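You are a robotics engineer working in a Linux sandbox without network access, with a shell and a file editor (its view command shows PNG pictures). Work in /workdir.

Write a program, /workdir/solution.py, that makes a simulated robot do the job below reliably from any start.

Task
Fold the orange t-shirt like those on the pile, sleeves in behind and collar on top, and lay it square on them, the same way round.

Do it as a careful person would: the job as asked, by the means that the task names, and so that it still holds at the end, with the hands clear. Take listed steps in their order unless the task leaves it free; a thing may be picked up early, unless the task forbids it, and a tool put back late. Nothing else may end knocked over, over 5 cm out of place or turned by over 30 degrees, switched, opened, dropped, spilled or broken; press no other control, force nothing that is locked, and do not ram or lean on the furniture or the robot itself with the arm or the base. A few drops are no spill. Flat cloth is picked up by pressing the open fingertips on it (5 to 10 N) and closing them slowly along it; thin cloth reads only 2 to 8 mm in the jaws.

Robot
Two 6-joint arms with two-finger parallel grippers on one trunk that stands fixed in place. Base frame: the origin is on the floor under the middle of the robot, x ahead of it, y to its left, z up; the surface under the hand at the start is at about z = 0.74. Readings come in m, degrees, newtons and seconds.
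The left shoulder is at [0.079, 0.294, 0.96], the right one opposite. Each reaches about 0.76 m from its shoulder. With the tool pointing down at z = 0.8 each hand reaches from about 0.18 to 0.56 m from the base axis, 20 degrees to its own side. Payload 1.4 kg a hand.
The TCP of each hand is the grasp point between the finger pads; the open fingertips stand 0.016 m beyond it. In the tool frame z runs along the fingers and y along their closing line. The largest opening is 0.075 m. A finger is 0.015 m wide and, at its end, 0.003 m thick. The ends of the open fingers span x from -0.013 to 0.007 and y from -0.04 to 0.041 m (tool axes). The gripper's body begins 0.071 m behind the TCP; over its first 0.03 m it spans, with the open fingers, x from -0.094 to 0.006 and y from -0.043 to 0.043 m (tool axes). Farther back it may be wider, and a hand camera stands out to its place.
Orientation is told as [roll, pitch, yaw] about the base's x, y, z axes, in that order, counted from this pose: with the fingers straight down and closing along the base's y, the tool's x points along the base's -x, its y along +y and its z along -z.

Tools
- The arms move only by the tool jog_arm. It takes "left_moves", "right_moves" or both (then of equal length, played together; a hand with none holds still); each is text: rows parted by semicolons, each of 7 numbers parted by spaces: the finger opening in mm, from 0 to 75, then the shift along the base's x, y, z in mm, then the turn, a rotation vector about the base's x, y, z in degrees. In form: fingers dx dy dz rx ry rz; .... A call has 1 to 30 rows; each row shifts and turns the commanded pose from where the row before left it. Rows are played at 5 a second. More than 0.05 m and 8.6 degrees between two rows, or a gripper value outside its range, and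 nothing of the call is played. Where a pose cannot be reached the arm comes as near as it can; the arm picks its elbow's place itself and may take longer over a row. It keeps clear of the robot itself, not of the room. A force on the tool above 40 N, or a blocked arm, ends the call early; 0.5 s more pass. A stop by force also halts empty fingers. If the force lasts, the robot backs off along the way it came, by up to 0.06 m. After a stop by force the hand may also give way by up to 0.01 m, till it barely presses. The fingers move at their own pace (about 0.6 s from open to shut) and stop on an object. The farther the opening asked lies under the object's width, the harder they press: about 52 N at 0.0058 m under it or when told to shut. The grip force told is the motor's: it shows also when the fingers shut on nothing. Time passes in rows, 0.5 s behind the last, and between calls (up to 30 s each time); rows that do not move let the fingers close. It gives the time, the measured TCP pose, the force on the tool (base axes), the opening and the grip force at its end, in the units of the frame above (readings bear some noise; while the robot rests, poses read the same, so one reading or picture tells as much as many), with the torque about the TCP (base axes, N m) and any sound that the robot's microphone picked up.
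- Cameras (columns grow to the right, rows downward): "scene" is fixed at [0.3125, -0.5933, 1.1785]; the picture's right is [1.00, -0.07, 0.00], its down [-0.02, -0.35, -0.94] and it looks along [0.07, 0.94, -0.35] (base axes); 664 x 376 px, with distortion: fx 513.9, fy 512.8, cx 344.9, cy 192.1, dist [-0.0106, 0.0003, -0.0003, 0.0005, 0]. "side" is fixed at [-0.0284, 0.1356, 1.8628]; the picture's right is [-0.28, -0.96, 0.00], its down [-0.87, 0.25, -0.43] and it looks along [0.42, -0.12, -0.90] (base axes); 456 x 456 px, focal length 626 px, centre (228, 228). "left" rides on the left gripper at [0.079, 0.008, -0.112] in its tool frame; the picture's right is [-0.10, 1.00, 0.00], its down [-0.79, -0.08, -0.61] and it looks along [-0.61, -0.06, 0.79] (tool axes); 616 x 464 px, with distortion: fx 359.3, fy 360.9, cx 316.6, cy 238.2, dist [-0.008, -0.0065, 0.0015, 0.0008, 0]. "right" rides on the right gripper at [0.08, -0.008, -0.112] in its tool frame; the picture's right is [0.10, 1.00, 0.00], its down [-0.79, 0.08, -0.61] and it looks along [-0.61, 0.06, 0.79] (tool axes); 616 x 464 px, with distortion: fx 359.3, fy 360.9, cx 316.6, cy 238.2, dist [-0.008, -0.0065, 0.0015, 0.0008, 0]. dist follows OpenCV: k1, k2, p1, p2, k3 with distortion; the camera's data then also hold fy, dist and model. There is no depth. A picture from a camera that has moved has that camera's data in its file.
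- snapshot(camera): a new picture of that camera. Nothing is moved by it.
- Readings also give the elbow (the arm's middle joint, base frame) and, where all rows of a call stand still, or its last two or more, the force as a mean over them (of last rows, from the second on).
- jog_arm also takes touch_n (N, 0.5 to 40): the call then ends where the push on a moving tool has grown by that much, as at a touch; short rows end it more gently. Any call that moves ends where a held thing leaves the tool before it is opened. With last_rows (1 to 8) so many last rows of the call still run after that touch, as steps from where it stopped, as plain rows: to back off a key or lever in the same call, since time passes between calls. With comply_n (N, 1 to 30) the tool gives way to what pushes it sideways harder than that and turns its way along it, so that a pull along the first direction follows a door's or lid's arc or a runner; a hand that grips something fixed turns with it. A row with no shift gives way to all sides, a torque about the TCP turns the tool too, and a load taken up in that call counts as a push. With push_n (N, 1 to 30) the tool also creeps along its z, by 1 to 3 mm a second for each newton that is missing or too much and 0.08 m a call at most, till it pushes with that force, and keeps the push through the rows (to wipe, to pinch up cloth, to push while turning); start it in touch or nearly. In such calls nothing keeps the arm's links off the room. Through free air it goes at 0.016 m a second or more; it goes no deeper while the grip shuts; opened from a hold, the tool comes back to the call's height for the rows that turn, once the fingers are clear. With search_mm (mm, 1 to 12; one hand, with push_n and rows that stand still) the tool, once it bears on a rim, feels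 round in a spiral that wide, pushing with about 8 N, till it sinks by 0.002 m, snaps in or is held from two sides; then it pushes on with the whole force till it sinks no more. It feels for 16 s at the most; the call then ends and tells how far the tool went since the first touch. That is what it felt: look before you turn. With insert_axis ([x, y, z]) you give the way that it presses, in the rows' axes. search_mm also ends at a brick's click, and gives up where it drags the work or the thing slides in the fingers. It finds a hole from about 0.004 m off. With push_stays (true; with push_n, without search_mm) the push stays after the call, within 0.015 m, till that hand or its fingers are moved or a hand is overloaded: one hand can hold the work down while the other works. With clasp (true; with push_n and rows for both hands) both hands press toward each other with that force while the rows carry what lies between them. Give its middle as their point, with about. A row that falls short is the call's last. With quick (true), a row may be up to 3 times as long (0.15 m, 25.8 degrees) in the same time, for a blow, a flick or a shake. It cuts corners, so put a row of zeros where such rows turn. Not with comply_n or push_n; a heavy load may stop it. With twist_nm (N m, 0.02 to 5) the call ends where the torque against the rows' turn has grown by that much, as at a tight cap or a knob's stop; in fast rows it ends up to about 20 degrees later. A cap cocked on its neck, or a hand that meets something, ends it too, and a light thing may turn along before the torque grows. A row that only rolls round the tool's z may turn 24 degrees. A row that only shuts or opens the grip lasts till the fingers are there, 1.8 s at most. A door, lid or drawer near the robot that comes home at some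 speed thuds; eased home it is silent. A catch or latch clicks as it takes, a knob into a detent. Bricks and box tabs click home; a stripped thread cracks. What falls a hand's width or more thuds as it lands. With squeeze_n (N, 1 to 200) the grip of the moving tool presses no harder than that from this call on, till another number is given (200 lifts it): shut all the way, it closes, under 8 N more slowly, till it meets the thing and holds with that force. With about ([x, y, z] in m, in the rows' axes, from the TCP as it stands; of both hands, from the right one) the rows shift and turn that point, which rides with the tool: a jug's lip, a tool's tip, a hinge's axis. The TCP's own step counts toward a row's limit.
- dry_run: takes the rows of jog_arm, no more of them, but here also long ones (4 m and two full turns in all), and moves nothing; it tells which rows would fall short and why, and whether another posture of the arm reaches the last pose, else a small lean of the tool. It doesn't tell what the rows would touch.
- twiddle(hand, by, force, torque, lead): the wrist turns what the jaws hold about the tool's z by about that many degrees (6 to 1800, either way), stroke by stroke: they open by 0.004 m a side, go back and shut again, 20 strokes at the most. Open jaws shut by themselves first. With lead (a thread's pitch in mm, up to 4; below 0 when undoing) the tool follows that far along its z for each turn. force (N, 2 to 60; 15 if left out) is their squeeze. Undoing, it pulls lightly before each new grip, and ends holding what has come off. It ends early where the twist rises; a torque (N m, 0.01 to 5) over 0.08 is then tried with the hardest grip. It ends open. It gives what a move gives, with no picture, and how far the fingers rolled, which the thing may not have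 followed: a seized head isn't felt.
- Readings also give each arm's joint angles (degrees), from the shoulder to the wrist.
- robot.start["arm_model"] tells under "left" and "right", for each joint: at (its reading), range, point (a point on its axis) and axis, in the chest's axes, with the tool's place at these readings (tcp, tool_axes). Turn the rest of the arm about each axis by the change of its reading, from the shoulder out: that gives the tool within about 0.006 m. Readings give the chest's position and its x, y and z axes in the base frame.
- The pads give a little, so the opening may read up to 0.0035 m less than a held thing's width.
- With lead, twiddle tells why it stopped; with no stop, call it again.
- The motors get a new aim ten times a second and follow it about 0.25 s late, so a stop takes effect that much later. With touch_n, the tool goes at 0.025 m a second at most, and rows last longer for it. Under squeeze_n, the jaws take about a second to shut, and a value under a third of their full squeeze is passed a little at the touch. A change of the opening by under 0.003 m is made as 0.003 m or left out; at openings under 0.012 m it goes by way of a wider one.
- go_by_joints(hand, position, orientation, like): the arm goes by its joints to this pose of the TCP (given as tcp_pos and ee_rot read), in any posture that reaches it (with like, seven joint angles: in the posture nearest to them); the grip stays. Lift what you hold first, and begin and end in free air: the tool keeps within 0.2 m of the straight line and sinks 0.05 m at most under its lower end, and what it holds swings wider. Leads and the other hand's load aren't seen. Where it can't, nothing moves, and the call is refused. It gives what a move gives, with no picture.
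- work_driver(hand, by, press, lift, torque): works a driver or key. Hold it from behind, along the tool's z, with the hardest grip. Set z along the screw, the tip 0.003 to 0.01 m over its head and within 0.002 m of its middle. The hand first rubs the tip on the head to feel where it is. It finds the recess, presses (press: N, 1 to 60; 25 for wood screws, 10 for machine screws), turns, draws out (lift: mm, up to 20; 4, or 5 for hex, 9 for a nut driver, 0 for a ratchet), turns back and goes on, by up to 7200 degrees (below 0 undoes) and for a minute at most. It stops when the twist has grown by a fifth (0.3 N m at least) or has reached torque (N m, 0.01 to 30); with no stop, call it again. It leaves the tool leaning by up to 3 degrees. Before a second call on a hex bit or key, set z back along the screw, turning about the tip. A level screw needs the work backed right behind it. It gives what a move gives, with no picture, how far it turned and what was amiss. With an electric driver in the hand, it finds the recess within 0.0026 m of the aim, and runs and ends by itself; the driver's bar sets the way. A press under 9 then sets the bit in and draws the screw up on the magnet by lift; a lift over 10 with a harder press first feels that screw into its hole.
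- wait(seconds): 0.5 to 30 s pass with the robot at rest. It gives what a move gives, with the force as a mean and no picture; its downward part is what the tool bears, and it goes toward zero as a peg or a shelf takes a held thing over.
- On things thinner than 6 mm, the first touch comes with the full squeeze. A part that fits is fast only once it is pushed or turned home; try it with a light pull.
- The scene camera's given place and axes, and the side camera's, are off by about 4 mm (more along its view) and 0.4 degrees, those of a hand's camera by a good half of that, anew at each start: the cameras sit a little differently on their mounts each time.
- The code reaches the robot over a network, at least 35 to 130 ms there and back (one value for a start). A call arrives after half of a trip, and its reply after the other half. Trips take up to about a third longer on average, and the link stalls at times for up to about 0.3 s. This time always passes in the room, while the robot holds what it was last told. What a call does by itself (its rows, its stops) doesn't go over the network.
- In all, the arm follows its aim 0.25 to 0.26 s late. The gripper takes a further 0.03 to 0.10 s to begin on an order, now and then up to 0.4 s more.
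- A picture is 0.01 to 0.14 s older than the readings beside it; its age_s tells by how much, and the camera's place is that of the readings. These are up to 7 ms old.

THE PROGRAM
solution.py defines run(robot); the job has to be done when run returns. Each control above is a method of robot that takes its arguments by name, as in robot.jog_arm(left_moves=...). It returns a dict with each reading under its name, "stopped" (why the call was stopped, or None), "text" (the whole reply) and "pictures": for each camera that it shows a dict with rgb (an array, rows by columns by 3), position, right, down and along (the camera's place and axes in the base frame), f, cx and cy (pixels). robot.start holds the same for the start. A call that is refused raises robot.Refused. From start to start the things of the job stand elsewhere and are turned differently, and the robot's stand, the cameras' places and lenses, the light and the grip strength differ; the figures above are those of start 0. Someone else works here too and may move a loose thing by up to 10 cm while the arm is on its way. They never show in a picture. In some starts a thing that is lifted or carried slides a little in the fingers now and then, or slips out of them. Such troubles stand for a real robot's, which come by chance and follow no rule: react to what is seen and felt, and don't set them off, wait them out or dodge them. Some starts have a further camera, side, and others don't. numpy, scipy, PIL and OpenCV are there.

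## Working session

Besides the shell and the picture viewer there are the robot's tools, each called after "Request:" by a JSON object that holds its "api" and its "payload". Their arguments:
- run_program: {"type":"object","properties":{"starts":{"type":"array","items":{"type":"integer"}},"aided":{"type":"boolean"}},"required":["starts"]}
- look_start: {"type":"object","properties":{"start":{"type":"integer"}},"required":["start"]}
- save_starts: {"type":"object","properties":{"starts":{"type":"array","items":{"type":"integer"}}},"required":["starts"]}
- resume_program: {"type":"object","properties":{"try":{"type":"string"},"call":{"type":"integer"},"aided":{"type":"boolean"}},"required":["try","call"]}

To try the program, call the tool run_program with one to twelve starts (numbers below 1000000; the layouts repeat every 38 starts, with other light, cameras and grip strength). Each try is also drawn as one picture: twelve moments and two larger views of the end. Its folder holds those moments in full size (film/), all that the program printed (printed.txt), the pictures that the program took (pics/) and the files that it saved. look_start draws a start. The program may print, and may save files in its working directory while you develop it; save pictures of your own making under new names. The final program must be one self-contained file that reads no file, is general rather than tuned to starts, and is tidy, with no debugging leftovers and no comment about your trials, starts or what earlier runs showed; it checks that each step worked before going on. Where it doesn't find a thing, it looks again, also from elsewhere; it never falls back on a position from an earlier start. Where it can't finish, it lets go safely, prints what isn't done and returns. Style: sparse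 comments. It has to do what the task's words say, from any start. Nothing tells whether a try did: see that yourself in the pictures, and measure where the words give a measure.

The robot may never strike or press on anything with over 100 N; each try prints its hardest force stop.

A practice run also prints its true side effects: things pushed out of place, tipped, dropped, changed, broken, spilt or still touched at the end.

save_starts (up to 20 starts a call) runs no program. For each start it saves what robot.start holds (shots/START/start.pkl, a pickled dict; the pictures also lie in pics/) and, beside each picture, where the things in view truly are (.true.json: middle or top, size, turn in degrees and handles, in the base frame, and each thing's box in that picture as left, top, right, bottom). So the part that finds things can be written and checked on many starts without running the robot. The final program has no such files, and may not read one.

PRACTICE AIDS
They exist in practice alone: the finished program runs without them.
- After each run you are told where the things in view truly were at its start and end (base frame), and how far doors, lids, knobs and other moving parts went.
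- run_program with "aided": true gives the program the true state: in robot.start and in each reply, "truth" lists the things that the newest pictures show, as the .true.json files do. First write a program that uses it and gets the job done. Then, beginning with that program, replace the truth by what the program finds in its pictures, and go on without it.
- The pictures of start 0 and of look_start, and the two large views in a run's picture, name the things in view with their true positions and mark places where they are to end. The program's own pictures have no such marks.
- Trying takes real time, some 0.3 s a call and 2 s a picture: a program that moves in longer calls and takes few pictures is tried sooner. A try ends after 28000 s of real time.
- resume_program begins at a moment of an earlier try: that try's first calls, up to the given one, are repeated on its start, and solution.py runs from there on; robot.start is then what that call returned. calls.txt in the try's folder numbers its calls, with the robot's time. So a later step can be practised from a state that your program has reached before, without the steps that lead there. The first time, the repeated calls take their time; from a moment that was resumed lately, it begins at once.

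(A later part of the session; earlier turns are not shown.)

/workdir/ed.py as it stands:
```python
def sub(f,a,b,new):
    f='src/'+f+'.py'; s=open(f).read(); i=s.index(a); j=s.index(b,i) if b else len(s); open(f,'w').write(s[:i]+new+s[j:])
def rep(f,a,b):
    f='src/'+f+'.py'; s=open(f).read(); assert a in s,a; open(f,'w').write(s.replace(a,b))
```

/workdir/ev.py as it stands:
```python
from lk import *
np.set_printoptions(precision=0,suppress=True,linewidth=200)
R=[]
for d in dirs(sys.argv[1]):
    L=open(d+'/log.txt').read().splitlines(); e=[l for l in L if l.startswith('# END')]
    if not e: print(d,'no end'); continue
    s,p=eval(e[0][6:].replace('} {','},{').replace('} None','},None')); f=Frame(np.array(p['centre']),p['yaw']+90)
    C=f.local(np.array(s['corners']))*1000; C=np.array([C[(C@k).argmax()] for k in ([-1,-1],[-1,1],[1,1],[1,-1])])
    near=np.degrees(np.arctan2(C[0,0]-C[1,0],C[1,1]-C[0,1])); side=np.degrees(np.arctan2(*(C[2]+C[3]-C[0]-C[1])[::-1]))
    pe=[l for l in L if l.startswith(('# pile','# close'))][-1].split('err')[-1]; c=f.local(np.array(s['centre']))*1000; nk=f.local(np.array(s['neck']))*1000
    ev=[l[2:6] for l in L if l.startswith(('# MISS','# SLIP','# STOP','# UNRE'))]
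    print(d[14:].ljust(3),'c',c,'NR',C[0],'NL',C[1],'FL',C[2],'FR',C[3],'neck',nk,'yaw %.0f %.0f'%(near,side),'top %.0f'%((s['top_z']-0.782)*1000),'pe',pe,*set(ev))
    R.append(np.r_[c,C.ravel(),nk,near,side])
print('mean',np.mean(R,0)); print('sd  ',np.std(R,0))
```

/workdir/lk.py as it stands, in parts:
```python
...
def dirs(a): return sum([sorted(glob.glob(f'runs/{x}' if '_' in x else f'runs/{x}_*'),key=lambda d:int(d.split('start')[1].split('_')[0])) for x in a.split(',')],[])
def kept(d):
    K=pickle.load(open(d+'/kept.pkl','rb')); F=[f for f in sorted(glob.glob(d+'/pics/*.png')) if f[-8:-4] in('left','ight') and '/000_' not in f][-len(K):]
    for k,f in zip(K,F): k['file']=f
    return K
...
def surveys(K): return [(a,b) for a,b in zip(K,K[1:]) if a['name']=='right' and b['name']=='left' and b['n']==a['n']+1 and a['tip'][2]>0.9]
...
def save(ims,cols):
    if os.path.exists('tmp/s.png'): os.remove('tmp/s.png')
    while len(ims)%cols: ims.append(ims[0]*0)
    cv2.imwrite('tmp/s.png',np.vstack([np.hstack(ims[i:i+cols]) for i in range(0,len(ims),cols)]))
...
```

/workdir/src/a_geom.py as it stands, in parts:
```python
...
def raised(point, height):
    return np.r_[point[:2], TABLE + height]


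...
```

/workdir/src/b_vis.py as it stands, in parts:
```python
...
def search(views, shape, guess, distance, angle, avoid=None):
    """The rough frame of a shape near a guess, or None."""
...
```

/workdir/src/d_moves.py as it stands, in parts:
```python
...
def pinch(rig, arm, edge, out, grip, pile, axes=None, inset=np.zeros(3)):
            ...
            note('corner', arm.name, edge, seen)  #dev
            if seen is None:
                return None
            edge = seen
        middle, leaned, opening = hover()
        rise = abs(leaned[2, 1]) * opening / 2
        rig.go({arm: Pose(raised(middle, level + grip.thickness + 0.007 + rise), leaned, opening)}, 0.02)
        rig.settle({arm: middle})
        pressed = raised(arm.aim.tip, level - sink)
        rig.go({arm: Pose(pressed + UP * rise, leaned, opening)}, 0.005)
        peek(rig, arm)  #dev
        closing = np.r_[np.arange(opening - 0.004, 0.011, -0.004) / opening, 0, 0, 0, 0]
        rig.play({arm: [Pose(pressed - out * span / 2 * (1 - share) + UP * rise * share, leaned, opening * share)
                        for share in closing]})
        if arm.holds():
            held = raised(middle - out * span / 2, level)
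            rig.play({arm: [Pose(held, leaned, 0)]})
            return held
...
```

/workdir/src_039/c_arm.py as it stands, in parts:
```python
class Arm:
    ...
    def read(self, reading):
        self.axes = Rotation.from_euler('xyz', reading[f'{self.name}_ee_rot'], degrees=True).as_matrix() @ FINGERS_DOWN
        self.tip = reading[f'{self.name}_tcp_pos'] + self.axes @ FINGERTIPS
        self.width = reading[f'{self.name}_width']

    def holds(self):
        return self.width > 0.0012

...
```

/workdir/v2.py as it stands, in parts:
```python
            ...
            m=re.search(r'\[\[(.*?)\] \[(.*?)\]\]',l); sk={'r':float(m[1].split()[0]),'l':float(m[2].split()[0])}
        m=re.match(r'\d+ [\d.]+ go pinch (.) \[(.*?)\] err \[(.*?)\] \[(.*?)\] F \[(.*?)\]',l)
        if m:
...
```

View /workdir/tmp/s.png

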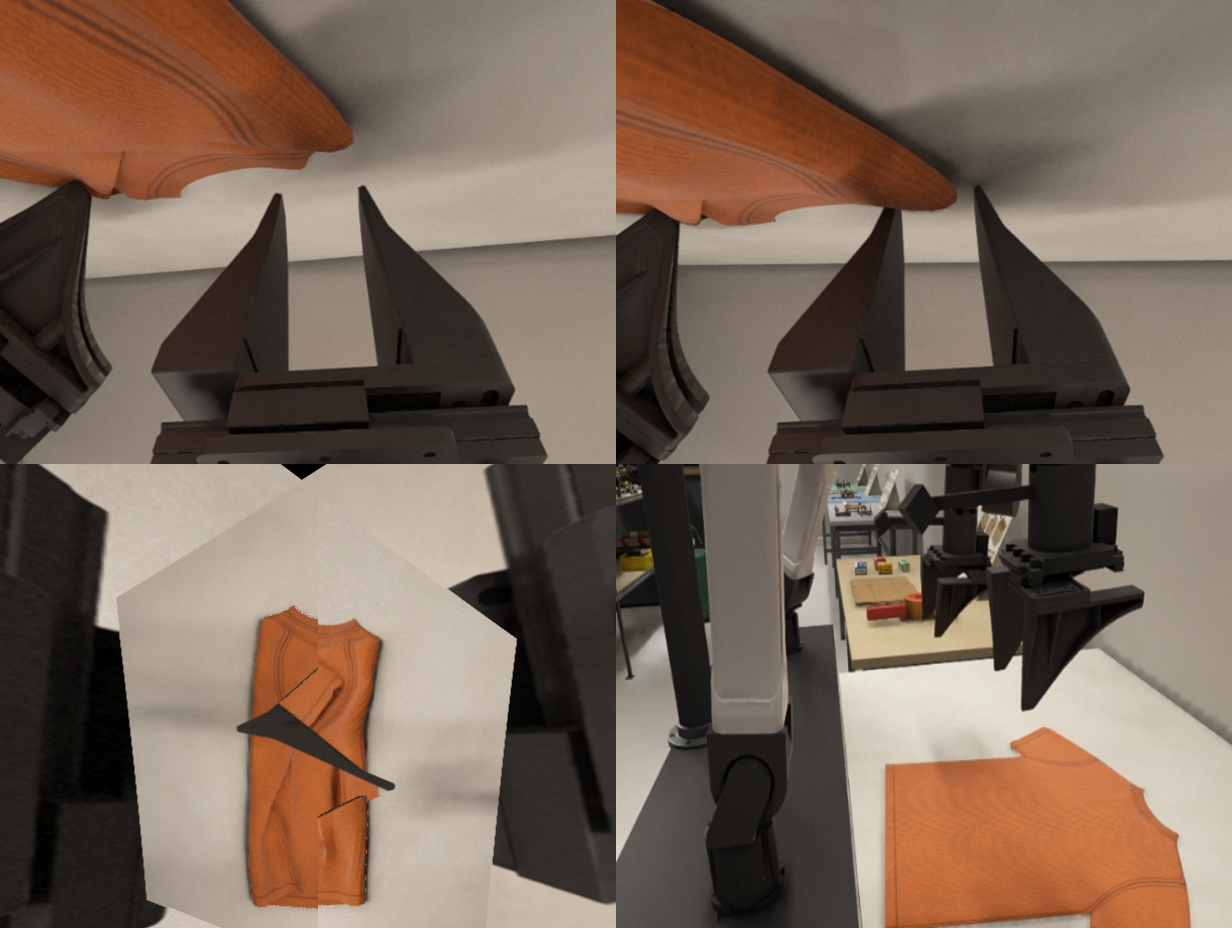

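```bash
cd /workdir && cat > p.py <<'E'
from ed import *
rep('c_arm', "return self.width > 0.0012", "return 0.0012 < self.width < 0.016")
rep('d_moves', "        pressed = raised(arm.aim.tip, level - sink)\n", """        # Leaning fingers would jam if they were sent straight down.
        pressed = raised(arm.aim.tip - 0.5 * sink * leaned[:, 2], level - sink)
""")
E
python3 p.py; grep -h 'pinch take' runs/04[45]*/log.txt | awk '{print $NF}' | sort -n | uniq -c | tail -3; python3 ev.py 045; cat u1.py; python3 u1.py 045 4
```

```text
      1 0.006
      1 0.0062
      1 0.0067
4   c [9. 5.] NR [-98. -81.] NL [-79.  99.] FL [131.  68.] FR [  96. -112.] neck [114.  11.] yaw -6 -9 top 34 pe  [ 9.1 -7.   1.8]
16  c [-13.  -5.] NR [-102.  -90.] NL [-113.   63.] FL [96. 82.] FR [ 97. -91.] neck [87. 12.] yaw 4 2 top 35 pe  [4.4 5.7 2.3] MISS
17  c [ 4. -2.] NR [-90. -97.] NL [-93.  85.] FL [105.  90.] FR [ 105. -107.] neck [110.  -3.] yaw 1 -1 top 39 pe  [ 0.7 -4.8  0.2] MISS
19  c [ 84. 360.] NR [-142.  275.] NL [-140.  520.] FL [198. 607.] FR [297. 288.] neck [286. 343.] yaw -0 7 top -11 pe  [ 3.8 -4.3  0.2]
21  c [-2. -4.] NR [-86. -96.] NL [-102.   74.] FL [ 73. 117.] FR [109. -99.] neck [109. -34.] yaw 5 6 top 35 pe  [ 3.  -6.7  0.6]
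25  c [-5. -0.] NR [-89. -99.] NL [-106.   88.] FL [ 91. 109.] FR [103. -93.] neck [98. -6.] yaw 5 4 top 40 pe  [ 0.4 -9.1  0.8]
26  c [9. 2.] NR [-84. -87.] NL [-96.  81.] FL [ 73. 122.] FR [125. -95.] neck [123. -16.] yaw 4 5 top 37 pe  [  2.2 -11.8  -0.5]
28  c [-8.  7.] NR [-94. -95.] NL [-92. 107.] FL [ 94. 115.] FR [  93. -104.] neck [96. -9.] yaw -1 -0 top 55 pe  [ 0.2 -1.8 -0.5] SLIP
29  c [-6. -0.] NR [-88. -91.] NL [-103.   72.] FL [ 61. 124.] FR [110. -97.] neck [104. -42.] yaw 5 7 top 47 pe  [ 1.6 -7.2  0.4]
30  c [-11.   0.] NR [-107.  -80.] NL [-102.   80.] FL [102.  87.] FR [ 95. -86.] neck [95.  0.] yaw -2 0 top 37 pe  [5.3 2.8 1.2]
31  c [118. 366.] NR [-127.  323.] NL [-64. 572.] FL [282. 585.] FR [312. 253.] neck [312. 309.] yaw -14 -4 top -14 pe  [ 3.  -9.2  1. ] MISS
32  c [137. 432.] NR [ 94. 321.] NL [ 38. 566.] FL [211. 572.] FR [245. 375.] neck [ 90. 392.] yaw 13 11 top 13 pe  [ 6.6  4.3 -0.5] SLIP STOP
mean [ 26.  97. -84.   8. -88. 201. 127. 223. 149.   3. 135.  80.   1.   2.]
sd   [ 52. 168.  56. 172.  42. 204.  65. 211.  80. 177.  74. 157.   6.   5.]
from lk import *
import re
np.set_printoptions(precision=0,suppress=True,linewidth=200)
def truth(d):
    L=open(d+'/log.txt').read().splitlines(); e=[l for l in L if l.startswith('# END')]
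    s,p=eval(e[0][6:].replace('} {','},{')); f=Frame(np.array(p['centre']),p['yaw']+90)
    pl=[l for l in L if l.startswith('# pile')][-1]; x,y,a=map(float,re.search(r'<(.*)>',pl)[1].split())
    return s,f,Frame(np.array([x,y,0]),a),L
def rect(v,f,h,res=0.0012,r=0.17):
    g=np.arange(r,-r,-res); P=f.at(*np.meshgrid(g,g,indexing='ij'),h); im=v.sample(v.rgb,P)[...,::-1].copy()
    return im,lambda pts:np.round((r-f.local(pts))[:,::-1]/res).astype(np.int32)
if __name__=='__main__':
    ims=[]
    for d in dirs(sys.argv[1]):
        s,f,est,L=truth(d)
        for k in kept(d)[-3:]:
            im,px=rect(view(k),est,0.045)
            cv2.polylines(im,[px(est.at(*PILE.outline.T))],True,(255,0,0),1)
            C=np.array(s['corners'])+est.origin-f.origin
            for c in px(C): cv2.circle(im,tuple(map(int,c)),3,(0,255,0),-1)
            ims.append(tag(im,d[14:]))
    save(ims,int(sys.argv[2]))
```

View /workdir/tmp/s.png

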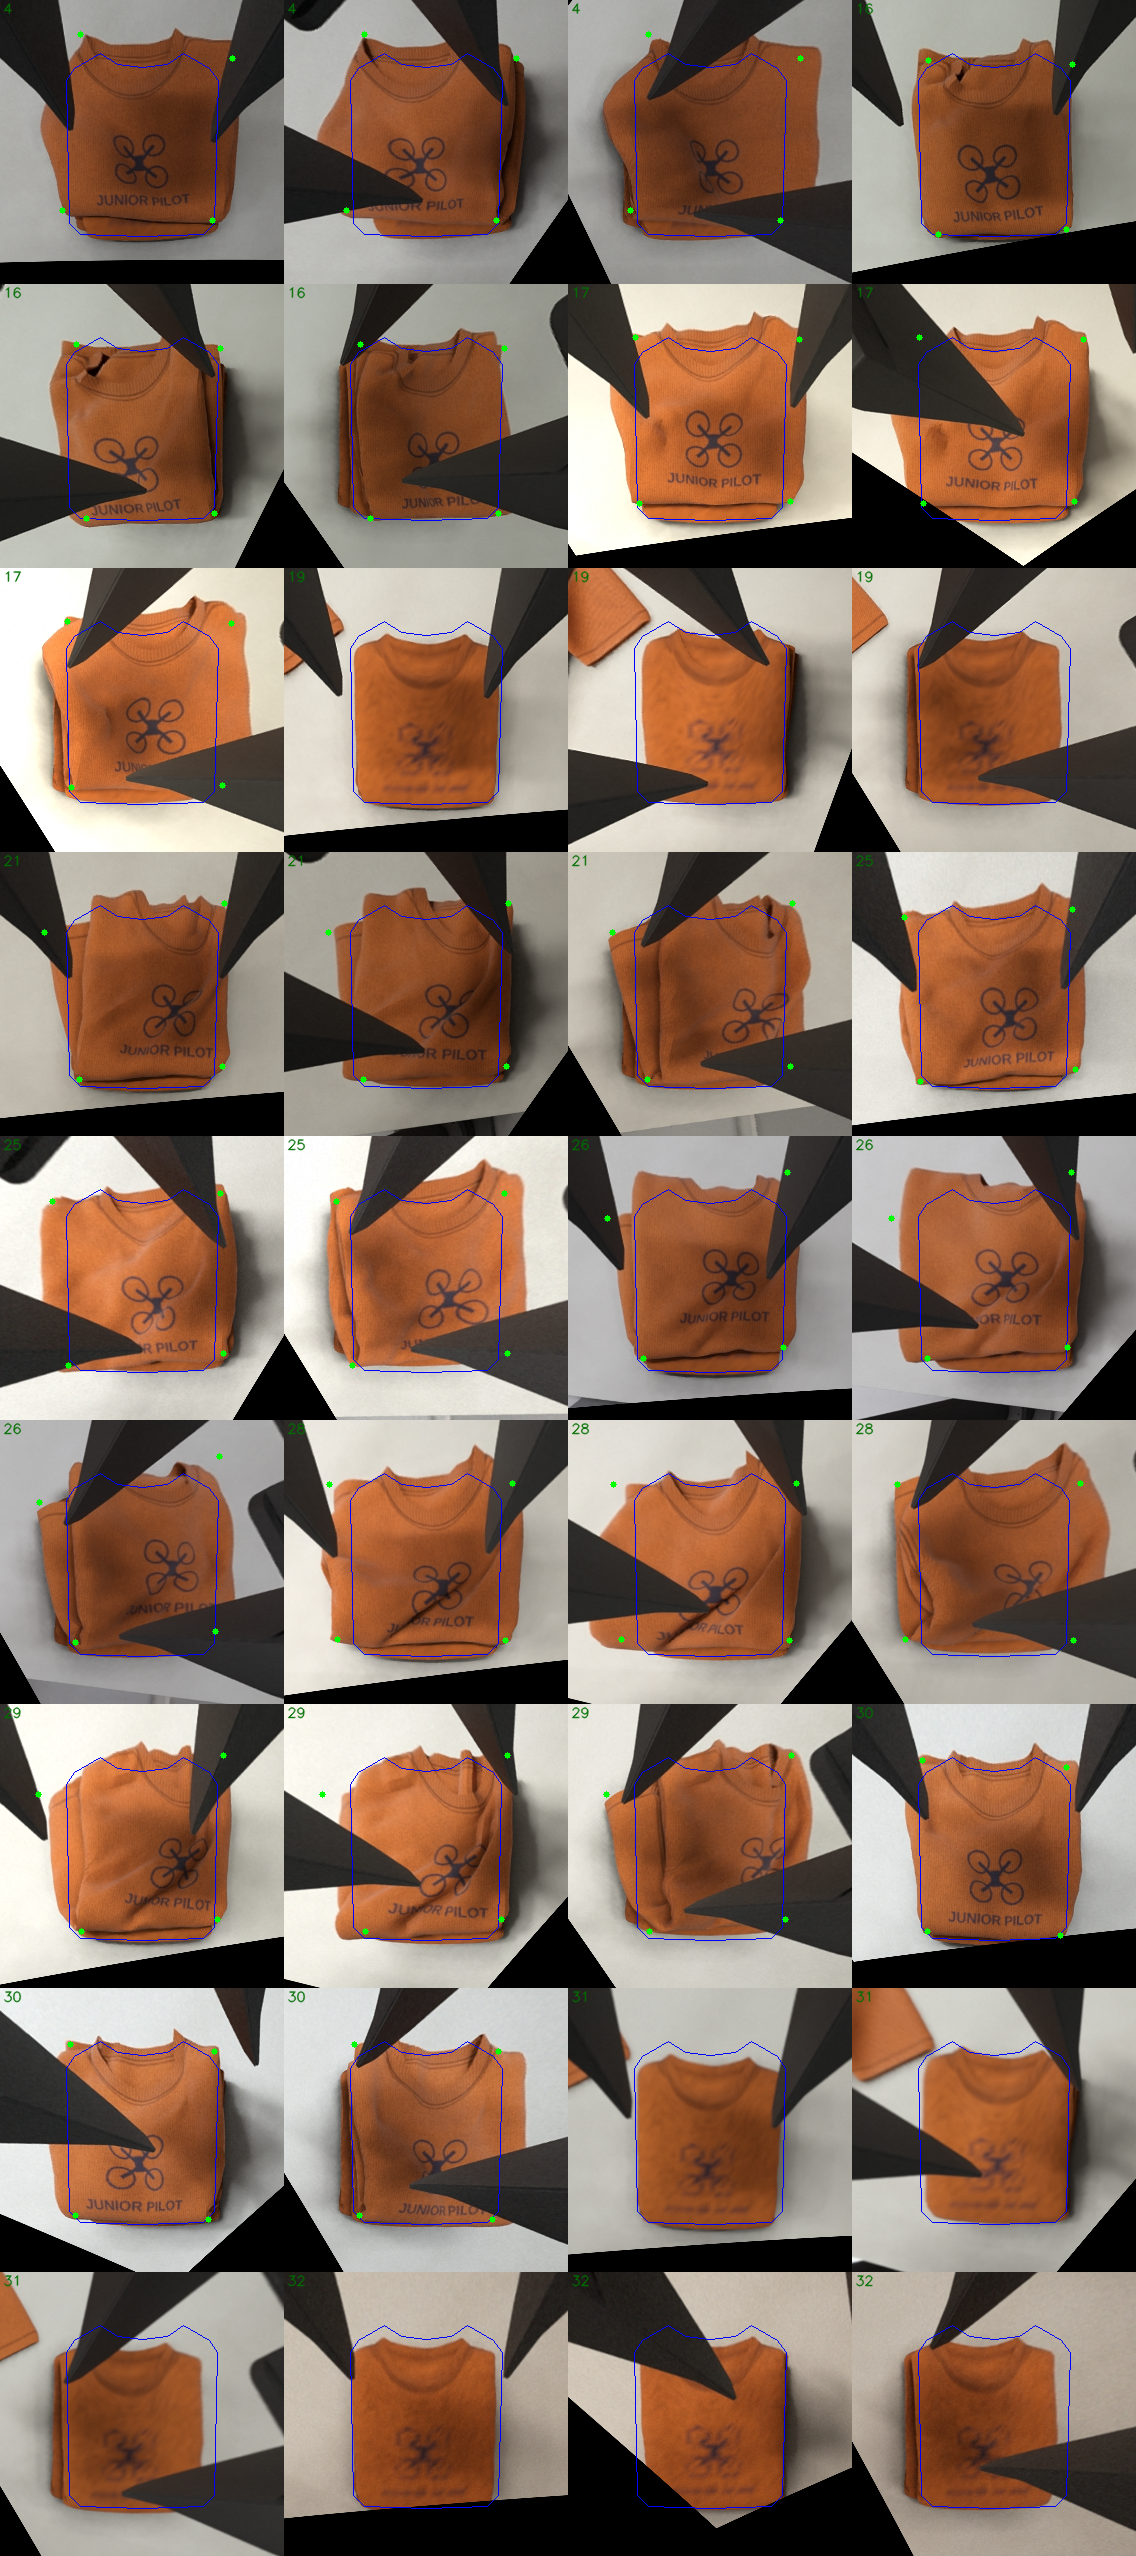

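```bash
cd /workdir && for s in 4 16 17 21 25 26 28 29 30; do echo == $s; grep -E '^# (strip|packet|edges|shove|STAGE [34])' runs/045_start$s/log.txt | awk '/STAGE 3/{p=1} p||/strip/' | grep -v 'edges 1\b.*XXX' | python3 -c "
import sys,re
for l in sys.stdin:
    l=l.rstrip()[2:]
    if l.startswith('STAGE'):
        continue
    if l.startswith('edges 1'): e=re.search(r'\[(.*?)\]',l)[1]; continue
    if l.startswith('edges -1'): print('  L',e,'R',re.search(r'\[(.*?)\]',l)[1],l[l.index('TRUE')+5:l.index(' pile')].replace('NR NL FL FR','')); continue
    print(l[:90])
"; done
```

```text
== 4
strip <0.445 -0.009 -4.0> [0.431 0.178]
strip <0.345 -0.010 -12.0> [0.227 0.211]
shove [0.032 -0.050 0.000] [-0.001 -0.003 0.034]
packet <0.378 -0.045 113.5> 0.205 0.217 err [ 8.   1.2 -1.2]
  L 0.121 0.141 R 0.098 0.094 c [0 30]  [[-96 -66] [-94 109] [115 104] [101 -76]]
shove [-0.000 -0.038 0.000] [-0.001 -0.002 0.043]
  L 0.105 0.136 R 0.104 0.104 c [1 14]  [[-100 -74] [-89 104] [71 137] [97 -98]]
shove [-0.000 -0.036 0.000] [-0.003 -0.003 0.037]
  L 0.094 0.113 R 0.117 0.126 c [6 -7]  [[-101 -86] [-78 90] [84 111] [94 -123]]
shove [0.000 0.020 0.000] [-0.003 -0.006 0.042]
  L 0.099 0.124 R 0.112 0.118 c [9 4]  [[-97 -80] [-78 98] [131 68] [96 -112]]
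== 16
strip <0.429 0.019 4.0> [0.430 0.162]
strip <0.440 0.005 1.5> [0.431 0.165]
strip <0.457 0.006 -1.0> [0.419 0.168]
strip <0.321 0.003 -6.0> [0.220 0.179]
shove [0.049 -0.063 0.000] [-0.005 -0.003 0.028]
packet <0.354 -0.065 106.0> 0.216 0.179 err [ 5.4  4.6 -1.1]
  L 0.090 0.091 R 0.099 0.091 c [-12 -10]  [[-95 -102] [-116 55] [94 81] [99 -91]]
shove [-0.001 0.016 0.000] [-0.003 -0.001 0.040]
  L 0.091 0.092 R 0.090 0.090 c [-13 -4]  [[-102 -90] [-112 62] [95 81] [96 -91]]
== 17
strip <0.439 0.001 0.0> [0.431 0.177]
strip <0.322 0.006 5.0> [0.213 0.196]
shove [0.048 -0.066 0.000] [-0.006 -0.003 0.027]
packet <0.368 -0.060 100.5> 0.204 0.198 err [-7.   1.9  5.6]
  L 0.098 0.125 R 0.106 0.103 c [0 4]  [[-91 -93] [-103 88] [82 113] [100 -93]]
shove [0.012 -0.025 0.000] [-0.005 -0.000 0.040]
  L 0.093 0.112 R 0.119 0.118 c [2 -8]  [[-90 -104] [-98 77] [103 85] [104 -109]]
shove [-0.012 0.024 0.000] [-0.011 0.006 0.035]
  L 0.093 0.115 R 0.113 0.116 c [4 -3]  [[-91 -97] [-93 83] [76 114] [102 -108]]
shove [-0.010 0.019 0.000] [-0.010 0.009 0.035]
  L 0.094 0.115 R 0.111 0.116 c [4 -2]  [[-89 -97] [-93 84] [105 90] [104 -106]]
== 21
strip <0.440 -0.010 0.0> [0.429 0.163]
strip <0.312 -0.008 -6.0> [0.206 0.195]
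shove [0.058 -0.052 0.000] [-0.003 -0.002 0.029]
packet <0.371 -0.063 85.0> 0.218 0.187 err [ 3.5  3.2 14.7]
  L 0.094 0.117 R 0.097 0.091 c [-3 5]  [[-81 -94] [-114 71] [70 120] [114 -75]]
shove [-0.004 -0.031 0.000] [-0.000 -0.002 0.042]
  L 0.094 0.116 R 0.099 0.097 c [-2 0]  [[-84 -95] [-106 71] [71 118] [110 -91]]
shove [-0.003 -0.025 0.000] [-0.001 -0.002 0.042]
  L 0.094 0.114 R 0.101 0.101 c [-2 -4]  [[-85 -96] [-102 73] [73 117] [109 -98]]
shove [-0.002 -0.016 0.000] [0.000 -0.003 0.041]
  L 0.094 0.114 R 0.101 0.101 c [-2 -4]  [[-86 -95] [-102 74] [73 117] [108 -98]]
== 25
strip <0.446 0.005 4.5> [0.432 0.177]
strip <0.336 -0.003 5.0> [0.212 0.202]
shove [0.034 -0.057 0.000] [0.000 -0.004 0.033]
packet <0.375 -0.059 72.5> 0.210 0.202 err [1.8 5.7 5.9]
  L 0.117 0.126 R 0.102 0.097 c [-4 7]  [[-84 -95] [-107 92] [91 113] [104 -77]]
shove [-0.000 -0.030 0.000] [0.002 -0.004 0.040]
  L 0.111 0.116 R 0.109 0.109 c [-4 0]  [[-89 -98] [-105 88] [91 108] [102 -93]]
== 26
strip <0.445 0.012 6.0> [0.430 0.173]
strip <0.452 -0.007 2.0> [0.419 0.174]
strip <0.319 -0.012 0.0> [0.208 0.196]
shove [0.060 -0.048 0.000] [-0.003 -0.002 0.030]
packet <0.387 -0.053 76.0> 0.234 0.197 err [14.6  3.1  9.6]
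  L 0.109 0.120 R 0.095 0.092 c [8 13]  [[-77 -85] [-104 84] [104 116] [134 -67]]
shove [0.003 -0.027 0.000] [0.002 -0.003 0.041]
  L 0.108 0.118 R 0.098 0.097 c [9 7]  [[-81 -87] [-102 80] [110 102] [131 -78]]
shove [0.003 -0.025 0.000] [0.002 -0.002 0.040]
  L 0.106 0.118 R 0.101 0.103 c [8 3]  [[-83 -88] [-96 80] [113 90] [129 -86]]
shove [0.002 -0.022 0.000] [0.001 -0.004 0.042]
  L 0.106 0.118 R 0.102 0.108 c [9 1]  [[-84 -87] [-95 81] [73 121] [125 -94]]
== 28
strip <0.450 -0.015 -6.0> [0.435 0.189]
strip <0.459 0.001 -1.5> [0.432 0.182]
strip <0.312 0.013 -6.0> [0.211 0.203]
shove [0.059 -0.073 0.000] [-0.007 -0.003 0.028]
packet <0.372 -0.065 100.0> 0.210 0.206 err [1.  2.9 9.5]
  L 0.118 0.128 R 0.090 0.090 c [-8 23]  [[-89 -88] [-95 114] [94 118] [97 -75]]
shove [0.001 -0.030 0.000] [0.000 -0.001 0.037]
  L 0.114 0.122 R 0.095 0.093 c [-7 17]  [[-92 -89] [-95 112] [94 117] [96 -87]]
shove [0.001 -0.025 0.000] [0.000 -0.003 0.037]
  L 0.115 0.120 R 0.098 0.101 c [-7 14]  [[-93 -89] [-91 113] [94 118] [94 -96]]
shove [0.001 -0.023 0.000] [0.001 -0.003 0.036]
  L 0.113 0.114 R 0.104 0.109 c [-7 7]  [[-94 -94] [-92 107] [94 114] [93 -104]]
== 29
strip <0.442 0.005 4.5> [0.432 0.165]
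strip <0.321 -0.010 0.5> [0.212 0.194]
shove [0.054 -0.050 0.000] [-0.004 -0.002 0.029]
packet <0.382 -0.062 97.5> 0.215 0.190 err [ 0.5  2.8 17.9]
  L 0.106 0.123 R 0.090 0.094 c [-9 14]  [[-87 -83] [-123 70] [59 129] [115 -62]]
shove [0.009 -0.033 0.000] [-0.003 -0.003 0.042]
  L 0.107 0.121 R 0.094 0.094 c [-7 10]  [[-82 -89] [-118 71] [60 128] [115 -74]]
shove [0.008 -0.031 0.000] [-0.004 -0.002 0.035]
  L 0.106 0.120 R 0.096 0.094 c [-7 8]  [[-83 -90] [-114 70] [60 125] [114 -78]]
shove [0.008 -0.030 0.000] [-0.002 -0.002 0.040]
  L 0.106 0.119 R 0.102 0.103 c [-6 1]  [[-86 -91] [-104 72] [60 125] [111 -91]]
shove [0.006 -0.022 0.000] [-0.003 -0.003 0.036]
  L 0.106 0.117 R 0.102 0.106 c [-6 0]  [[-87 -91] [-102 72] [61 124] [109 -96]]
== 30
strip <0.443 0.003 2.0> [0.432 0.179]
strip <0.329 0.001 0.0> [0.206 0.186]
shove [0.044 -0.061 0.000] [-0.006 -0.003 0.026]
packet <0.344 -0.055 115.5> 0.220 0.187 err [ 4.3 -0.5  2.8]
  L 0.087 0.088 R 0.120 0.112 c [-18 -19]  [[-110 -102] [-113 56] [91 73] [84 -109]]
shove [-0.013 0.029 0.000] [-0.014 0.001 0.043]
  L 0.089 0.096 R 0.094 0.094 c [-10 0]  [[-106 -80] [-102 79] [102 86] [95 -86]]
```

```bash
cd /workdir && cat u2.py; python3 u2.py 045; cat u3.py
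```

```text
from lk import *
np.set_printoptions(precision=0,suppress=True,linewidth=200)
# neck-minus-hem along the packet and lateral offset, after stage 3 / spin / end
for d in dirs(sys.argv[1]):
    K=kept(d); L=open(d+'/log.txt').read().splitlines()
    st=[l for l in L if l.startswith('# STAGE 3')]
    if not st: continue
    n3=int(st[0].split()[4]); out=[]
    T=[(k['n'],t) for k in K if k['n']>=n3-1 for t in k['truth'] or [] if 'own_corners' in t]
    S=[p[0]['n'] for p in surveys(K) if p[0]['n']>n3]
    for n,t in [T[0]]+[x for x in T if x[0]==S[-1]][:1]+[T[-1]]:
        c=np.array(t['centre']); C=np.array(t['corners']); nk=np.array(t['neck']); h=np.mean(t['own_corners'][:2],0)
        dn=np.linalg.norm(C-nk,axis=1); far=C[np.argsort(dn)[2:]]; e=far[1]-far[0]; u=unit(np.cross(UP,flat(e))); u*=np.sign(u@(nk-c)); f=Frame(far.mean(0),heading_of(u))
        out.append(f"w{np.linalg.norm(e)*1000:.0f} neck{f.local(nk)*1000} hem{f.local(h)*1000}")
    w=[l.split()[-1] for l in L if ' pinch take ' in l or ' pinch tow ' in l or ' tow stack ' in l]
    print(d[5:].replace('_start',':').ljust(7),' | '.join(out),w[:1],w[-2:-1])
045:4   w190 neck[204.  19.] hem[184. -14.] | w187 neck[205.  16.] hem[185. -18.] | w181 neck[201.  24.] hem[194. -11.] ['0.0049'] ['0.0041']
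045:16  w164 neck[190.  12.] hem[194.   7.] | w162 neck[195.  10.] hem[197.   5.] | w154 neck[196.  12.] hem[198.   6.] ['0.0039'] ['0.0035']
045:17  w191 neck[204.   5.] hem[184. -11.] | w188 neck[201.  -2.] hem[185.  -9.] | w182 neck[201.  -1.] hem[191.  -2.] ['0.0035'] ['0.003']
045:21  w171 neck[208. -26.] hem[185.  25.] | w171 neck[210. -28.] hem[186.  23.] | w171 neck[200. -42.] hem[182.  31.] ['0.0041'] ['0.0034']
045:25  w195 neck[195. -15.] hem[184.   3.] | w195 neck[195. -16.] hem[185.   1.] | w187 neck[195. -18.] hem[189.  10.] ['0.0059'] ['0.0046']
045:26  w181 neck[210. -22.] hem[166.  16.] | w179 neck[219. -22.] hem[168.  15.] | w169 neck[212. -28.] hem[170.  26.] ['0.0037'] ['0.0029']
045:28  w200 neck[192.  -7.] hem[177.  -5.] | w199 neck[193.  -4.] hem[180.  -1.] | w202 neck[189. -14.] hem[180.   8.] ['0.0048'] ['0.0044']
045:29  w173 neck[202. -29.] hem[186.  19.] | w175 neck[203. -29.] hem[185.  19.] | w165 neck[195. -51.] hem[176.  46.] ['0.0039'] ['0.0034']
045:30  w167 neck[203.   5.] hem[194.   5.] | w166 neck[197.  -6.] hem[194.   2.] | w160 neck[200.   6.] hem[198.  10.] ['0.006'] ['0.0045']
045:32  w126 neck[161.  64.] hem[ 87. -59.] | w174 neck[175. -41.] hem[18.  2.] | w174 neck[175. -41.] hem[18.  2.] [] []
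from lk import *
rows=[[],[]]
for d in dirs(sys.argv[1]):
    K=kept(d); L=open(d+'/log.txt').read().splitlines(); n3=int([l for l in L if l.startswith('# STAGE 3')][0].split()[4])
    S=[p for p in surveys(K) if p[0]['n']<=n3]
    rows[0].append(tag(mosaic([view(k) for k in S[-2]],x=(0.73,0.2),y=(0.16,-0.16),res=0.0016),d[14:]))
    rows[1].append(tag(mosaic([view(k) for k in S[-1]],x=(0.53,0.2),y=(0.16,-0.16),res=0.0016,h=0.015),d[14:]))
cv2.imwrite('tmp/s.png',np.vstack([np.hstack(r) for r in rows]))
```

```bash
cd /workdir && python3 u3.py 045_start21,045_start29,045_start26,045_start25,045_start4,045_start30,045_start17; for s in 21 29 4 30; do echo == $s; awk '/STAGE 2/{p=1} /STAGE 3/{p=0} p' runs/045_start$s/log.txt | grep -E 'corner|carry|pinch bring_over|bring_over fold_half' | cut -c1-130; done
```

```text
== 21
# STAGE 2 call 79 {'centre': [0.457, -0.008, 0.748], 'corners': [[0.229, 0.065, 0.742], [0.229, -0.094, 0.751], [0.651, -0.083, 0.
# corner right [0.645 -0.086 0.740] [0.646 -0.088 0.740]
90 134.4 pinch bring_over r [0.630 -0.065 0.718] err [26  1 35] [  3 -43  33] F [6 0 6] w 0.0026
91 135.2 pinch bring_over r [0.633 -0.066 0.740] err [21  2 14] [  3 -43  33] F [10  3  0] w 0.0026
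# corner left [0.660 0.067 0.740] [0.667 0.078 0.740]
97 143.9 pinch bring_over l [0.654 0.056 0.718] err [14 -1 24] [ -4 -47 -33] F [4 0 3] w 0.0034
98 144.7 pinch bring_over l [0.654 0.056 0.740] err [11 -1  2] [ -4 -46 -33] F [ 8 -2 -1] w 0.0034
99 150.7 carry bring_over r [0.260 -0.064 0.768] err [5 8 8] [ -6 -28  92] F [1 0 2] w 0.0024
99 150.7 carry bring_over l [0.260 0.066 0.768] err [ 0 -7  8] [  5 -28 -92] F [0 0 2] w 0.0034
100 152.8 bring_over fold_half r [0.240 -0.064 0.850] err [ 8 10  1] [ -8 -28  93] F [ 0  0 -1] w 0.0242
100 152.8 bring_over fold_half l [0.240 0.066 0.850] err [  5 -13   0] [  8 -28 -93] F [ 1 -1 -1] w 0.0245
== 29
# STAGE 2 call 78 {'centre': [0.461, 0.004, 0.747], 'corners': [[0.224, 0.068, 0.751], [0.242, -0.097, 0.753], [0.657, -0.062, 0.7
# corner right [0.655 -0.056 0.740] [0.650 -0.049 0.740]
90 138.2 pinch bring_over r [0.633 -0.024 0.718] err [26  4 42] [  4 -48  37] F [7 0 6] w 0.0025
91 139.0 pinch bring_over r [0.635 -0.028 0.740] err [23  8 22] [  4 -48  37] F [8 2 2] w 0.0025
# corner left [0.663 0.097 0.740] [0.670 0.109 0.740]
99 149.9 pinch bring_over l [0.659 0.089 0.718] err [16  1 25] [ -5 -44 -28] F [2 0 3] w 0.0034
100 150.9 pinch bring_over l [0.658 0.086 0.740] err [16  3  4] [ -5 -44 -28] F [ 8 -1 -1] w 0.0031
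101 156.9 carry bring_over r [0.265 -0.056 0.768] err [1 4 7] [ -5 -27  95] F [1 0 2] w 0.0022
101 156.9 carry bring_over l [0.255 0.064 0.768] err [ 3 -3  6] [  5 -27 -87] F [1 0 2] w 0.0031
102 159.3 bring_over fold_half r [0.245 -0.057 0.850] err [ 2  6 -1] [ -7 -27  97] F [-1  0 -2] w 0.0241
102 159.3 bring_over fold_half l [0.235 0.063 0.850] err [ 5 -7  1] [  7 -28 -88] F [-1 -2 -1] w 0.0241
== 4
# STAGE 2 call 85 {'centre': [0.46, -0.011, 0.747], 'corners': [[0.221, -0.079, 0.751], [0.645, -0.115, 0.749], [0.657, 0.067, 0.7
# corner right [0.638 -0.109 0.740] [0.645 -0.111 0.740]
96 136.2 pinch bring_over r [0.629 -0.087 0.718] err [25 -1 35] [  4 -39  28] F [ 4 -1  6] w 0.0027
97 136.9 pinch bring_over r [0.633 -0.088 0.740] err [20  0 14] [  4 -39  28] F [-3 -2  2] w 0.0027
# corner left [0.661 0.068 0.740] [0.666 0.052 0.740]
105 147.0 pinch bring_over l [0.647 0.026 0.718] err [30 -4 46] [ -4 -52 -38] F [4 0 5] w 0.003
106 147.8 pinch bring_over l [0.651 0.031 0.740] err [24 -7 25] [ -4 -52 -37] F [ 9 -3  2] w 0.003
107 153.7 carry bring_over r [0.259 -0.060 0.768] err [ 5  7 10] [ -6 -27  88] F [1 0 2] w 0.0027
107 153.7 carry bring_over l [0.268 0.067 0.768] err [ 0 -4  4] [  5 -27 -96] F [ 2 -1  1] w 0.003
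108 155.9 bring_over fold_half r [0.239 -0.058 0.850] err [ 6 12  5] [ -8 -28  89] F [-1  0  0] w 0.0243
108 155.9 bring_over fold_half l [0.248 0.069 0.850] err [  8 -15  -3] [  8 -28 -97] F [ 0 -1 -1] w 0.024
== 30
# STAGE 2 call 84 {'centre': [0.455, 0.006, 0.748], 'corners': [[0.226, 0.079, 0.753], [0.225, -0.079, 0.754], [0.657, -0.065, 0.7
# corner right [0.655 -0.074 0.740] [0.656 -0.075 0.740]
97 140.4 pinch bring_over r [0.638 -0.050 0.718] err [11  0 18] [  5 -42  34] F [3 0 2] w 0.0035
98 141.2 pinch bring_over r [0.641 -0.054 0.740] err [ 8  3 -4] [  5 -42  34] F [ 3  0 -1] w 0.0035
# corner left [0.657 0.095 0.740] [0.653 0.089 0.740]
107 152.5 pinch bring_over l [0.640 0.062 0.718] err [15  1 27] [ -4 -42 -30] F [2 0 4] w 0.0032
108 153.3 pinch bring_over l [0.640 0.066 0.740] err [14 -3  6] [ -4 -42 -30] F [ 8 -3  0] w 0.0032
109 159.3 carry bring_over r [0.262 -0.065 0.768] err [3 2 8] [ -5 -27  93] F [1 0 3] w 0.0035
109 159.3 carry bring_over l [0.258 0.063 0.768] err [ 1 -3  6] [  5 -26 -89] F [2 1 2] w 0.003
110 161.5 bring_over fold_half r [0.242 -0.066 0.850] err [ 9 10 -1] [ -8 -28  95] F [0 0 0] w 0.0245
110 161.5 bring_over fold_half l [0.238 0.062 0.850] err [  6 -13  -1] [  8 -28 -90] F [ 0 -2 -1] w 0.024
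```

View /workdir/tmp/s.png

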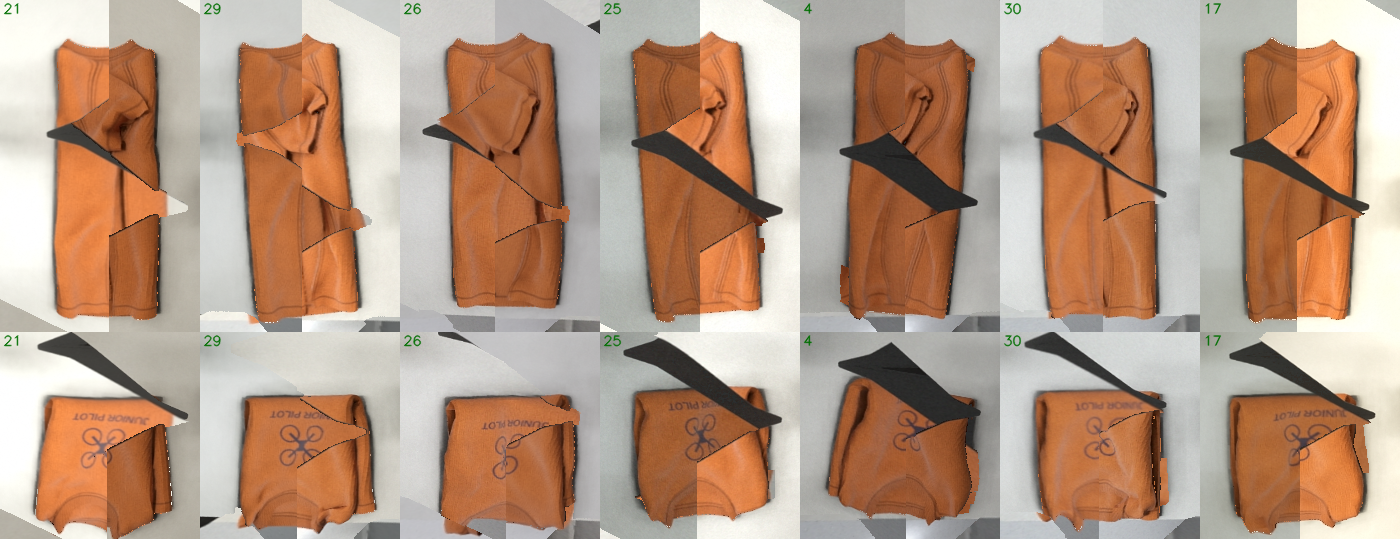

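```bash
cd /workdir && cat > v3.py <<'E'
from lk import *
import re
np.set_printoptions(precision=0,suppress=True,linewidth=200)
def tr(k): return [t for t in k['truth'] or [] if 'own_corners' in t]
R=[]
for d in dirs(sys.argv[1]):
    K=kept(d); L=open(d+'/log.txt').read().splitlines()
    st=[l for l in L if l.startswith('# STAGE 3')]
    if not st: continue
    n3=int(st[0].split()[4]); i2=[i for i,l in enumerate(L) if l.startswith('# STAGE 2')]; seg=L[(i2 or [0])[0]:L.index(st[0])]
    if any('SLIP' in l for l in seg): continue
    S=[p for p in surveys(K) if p[0]['n']<=n3]
    a,b=tr(S[-2][0])[0],tr(S[-1][0])[0]
    def rd(l):
        m=re.search(r'\[(.*?)\] err \[(.*?)\]',l); return np.array(m[1].split(),float)+np.array(m[2].split(),float)/1000
    end=np.array([rd(l) for l in seg if ' carry bring_over' in l][-2:]); held=np.array([rd([l for l in seg if f' pinch bring_over {h} ' in l][-1]) for h in 'rl'])
    seen=np.array([np.array(re.findall(r'\[(.*?)\]',[l for l in seg if l.startswith('# corner '+h)][-1])[1].split(),float) for h in 'rl'])
    C=np.array(a['corners']); C=C[np.argsort(C[:,0])]; hem,sh=C[:2],C[2:]
    d0=a['neck'][1]-sh[:,1].mean(); shift=(np.array(b['own_corners'][:2])-a['own_corners'][:2])[:,1]
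    top=b['neck'][1]-d0; off=top-hem[:,1].mean()
    x,y,yaw=map(float,re.search(r'<(.*)>',[l for l in seg if l.startswith('# strip')][-2])[1].split())
    boxhem=y-0.2*np.sin(np.radians(yaw))
    row=np.r_[off,*shift,d0,end[:,1].mean()-hem[:,1].mean(),held[:,1].mean()-sh[:,1].mean(),seen[:,1].mean()-sh[:,1].mean(),top-end[:,1].mean(),boxhem-hem[:,1].mean(),sh[:,1].mean(),hem[:,1].mean(),np.ptp(hem[:,1]),np.ptp(sh[:,1]),held[1,0]-held[0,0]]*1000
    R.append(row); print(d[5:].replace('_start',':').ljust(7),' '.join(f'{v:5.0f}' for v in row))
print('        '+' '.join(f'{v:>5}' for v in 'off shL shR neck0 end-h hld-s see-s top-e box-h shy hemy wh ws dx'.split()))
R=np.array(R); print('mean   ',' '.join(f'{v:5.0f}' for v in R.mean(0))); print('sd     ',' '.join(f'{v:5.0f}' for v in R.std(0)))
np.save('tmp/R.npy',R)
E
python3 v3.py 038,039,044,045
```

```text
038:0       7     8     6     1   -13    -4    -5    20    -7   -33    16   162   178    35
038:1     -19     6     5     5   -18    -7    -5    -1   -16    33    51   174   192    15
038:6      -7    16    15     4    -5     3     5    -2    -3   -21   -10   176   192    15
038:7       6    13    16     2     6    -2    -1    -0     7    -2   -14   173   179    13
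038:8      22     3     2     1    -4   -14   -15    26    -3   -30     3   180   200    52
038:9      28    12    16    -8    -9    -6    -7    37   -10   -36    27   177   183    57
038:11      5    12    11    -0    -2     1     1     8     0    -7    10   177   198    17
038:14      8    10    16    -3   -12    -2    -1    20   -13   -30   -20   173   199    30
038:20    -12    12    18    -5   -20    -5    -2     9   -13   -28    -8   167   191    18
038:27      1     8    11     4    -8    -2    -2     9    -1   -11    -6   165   191    26
038:34    -26     6    11     5   -10     0     2   -16    -5   -16    -5   172   189    -2
038:35     28    15    10     4     6    -0    -2    23     3    -8    21   184   189    42
039:1      12     0     2     4     2     5     2    11   -11    28    54   160   173    18
039:3     -11     9     8    -1   -17    -2    -2     6    -5   -53   -10   161   176    14
039:4     -27    22    27    -2   -16    -7   -11   -12    -4   -61     2   169   178    13
039:5      -0    21    19   -14   -35   -15   -11    34   -18   -39    -4   142   170    32
039:6     -12     2     3     0   -14     2    -0     2    -8   -54     0   152   179    14
039:10     -9    18    18    -5   -21   -10    -8    13   -12   -55    -1   152   171    24
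039:12    -34    13    13    -1   -20     1     1   -14   -11   -35    -1   154   172    -1
039:37     24    -5    -5     4     2    -5    -9    22   -11    30    62   179   191    31
044:4       0    18    22    -5    -4    -5    -3     4    -3   -18     8   170   193    24
044:13      5    22    22     1    -4    -9    -7     9   -10    19    16   167   179    18
044:15      5    -4    -2    10     8    10     8    -3     0     8    -6   175   183     7
044:16     28     8     5   -18    16   -10   -11    12     7    34    15   182   145    15
044:17     38    -1    21     2    15    -8   -14    22    10   -11     6   175   206    47
044:18     28    11    11     3     6    -6    -6    22    -0    -1    -1   171   189    30
044:19    -30    -3    -5    23     6    20    20   -36    -4     1   -14   184   158   -20
044:21      8    -6     4    11    10     1     0    -3    10    13   -34   146   181     9
044:23     11     1     4     5     8    -5    -5     3     1     6    -1   166   174    19
044:24     19     4     4     5    10     1     0    10    -2    -1    -2   166   170    24
044:36     10    11    17     1    11    -2    -4    -1    -1    -6    -6   177   199     9
045:4       1    15    19   -12    -0    -8    -6     2    -1   -24     5   169   182    22
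045:16     -7     6     8     2     1     8    12    -8    -3   -10    12   166   108    -3
045:17     -1    12    14    -0    -7    -8    -6     5   -11     6    12   164   183    27
045:21     14   -14    -7    18    16     6     5    -2     4   -10   -14   159   146    11
045:25      6    -1     3     9    12     8     6    -6    -1    21   -10   172   178    -2
045:26     -9   -16   -17    23    22    20    16   -30     7    -7   -21   166   157    -2
045:28     25    11    17     3     5     0     1    20    -1    -5     7   178   190    43
045:29      6    -9   -10    22    19    18    13   -13     4    16   -14   165   157    16
045:30      7     3     2    -5    -2    -6    -5     8    -4    12     0   158   154     5
          off   shL   shR neck0 end-h hld-s see-s top-e box-h   shy  hemy    wh    ws    dx
mean        4     7     9     2    -1    -1    -1     5    -3   -10     3   168   178    19
sd         17     9    10     9    13     8     8    15     7    25    19    10    18    16
```

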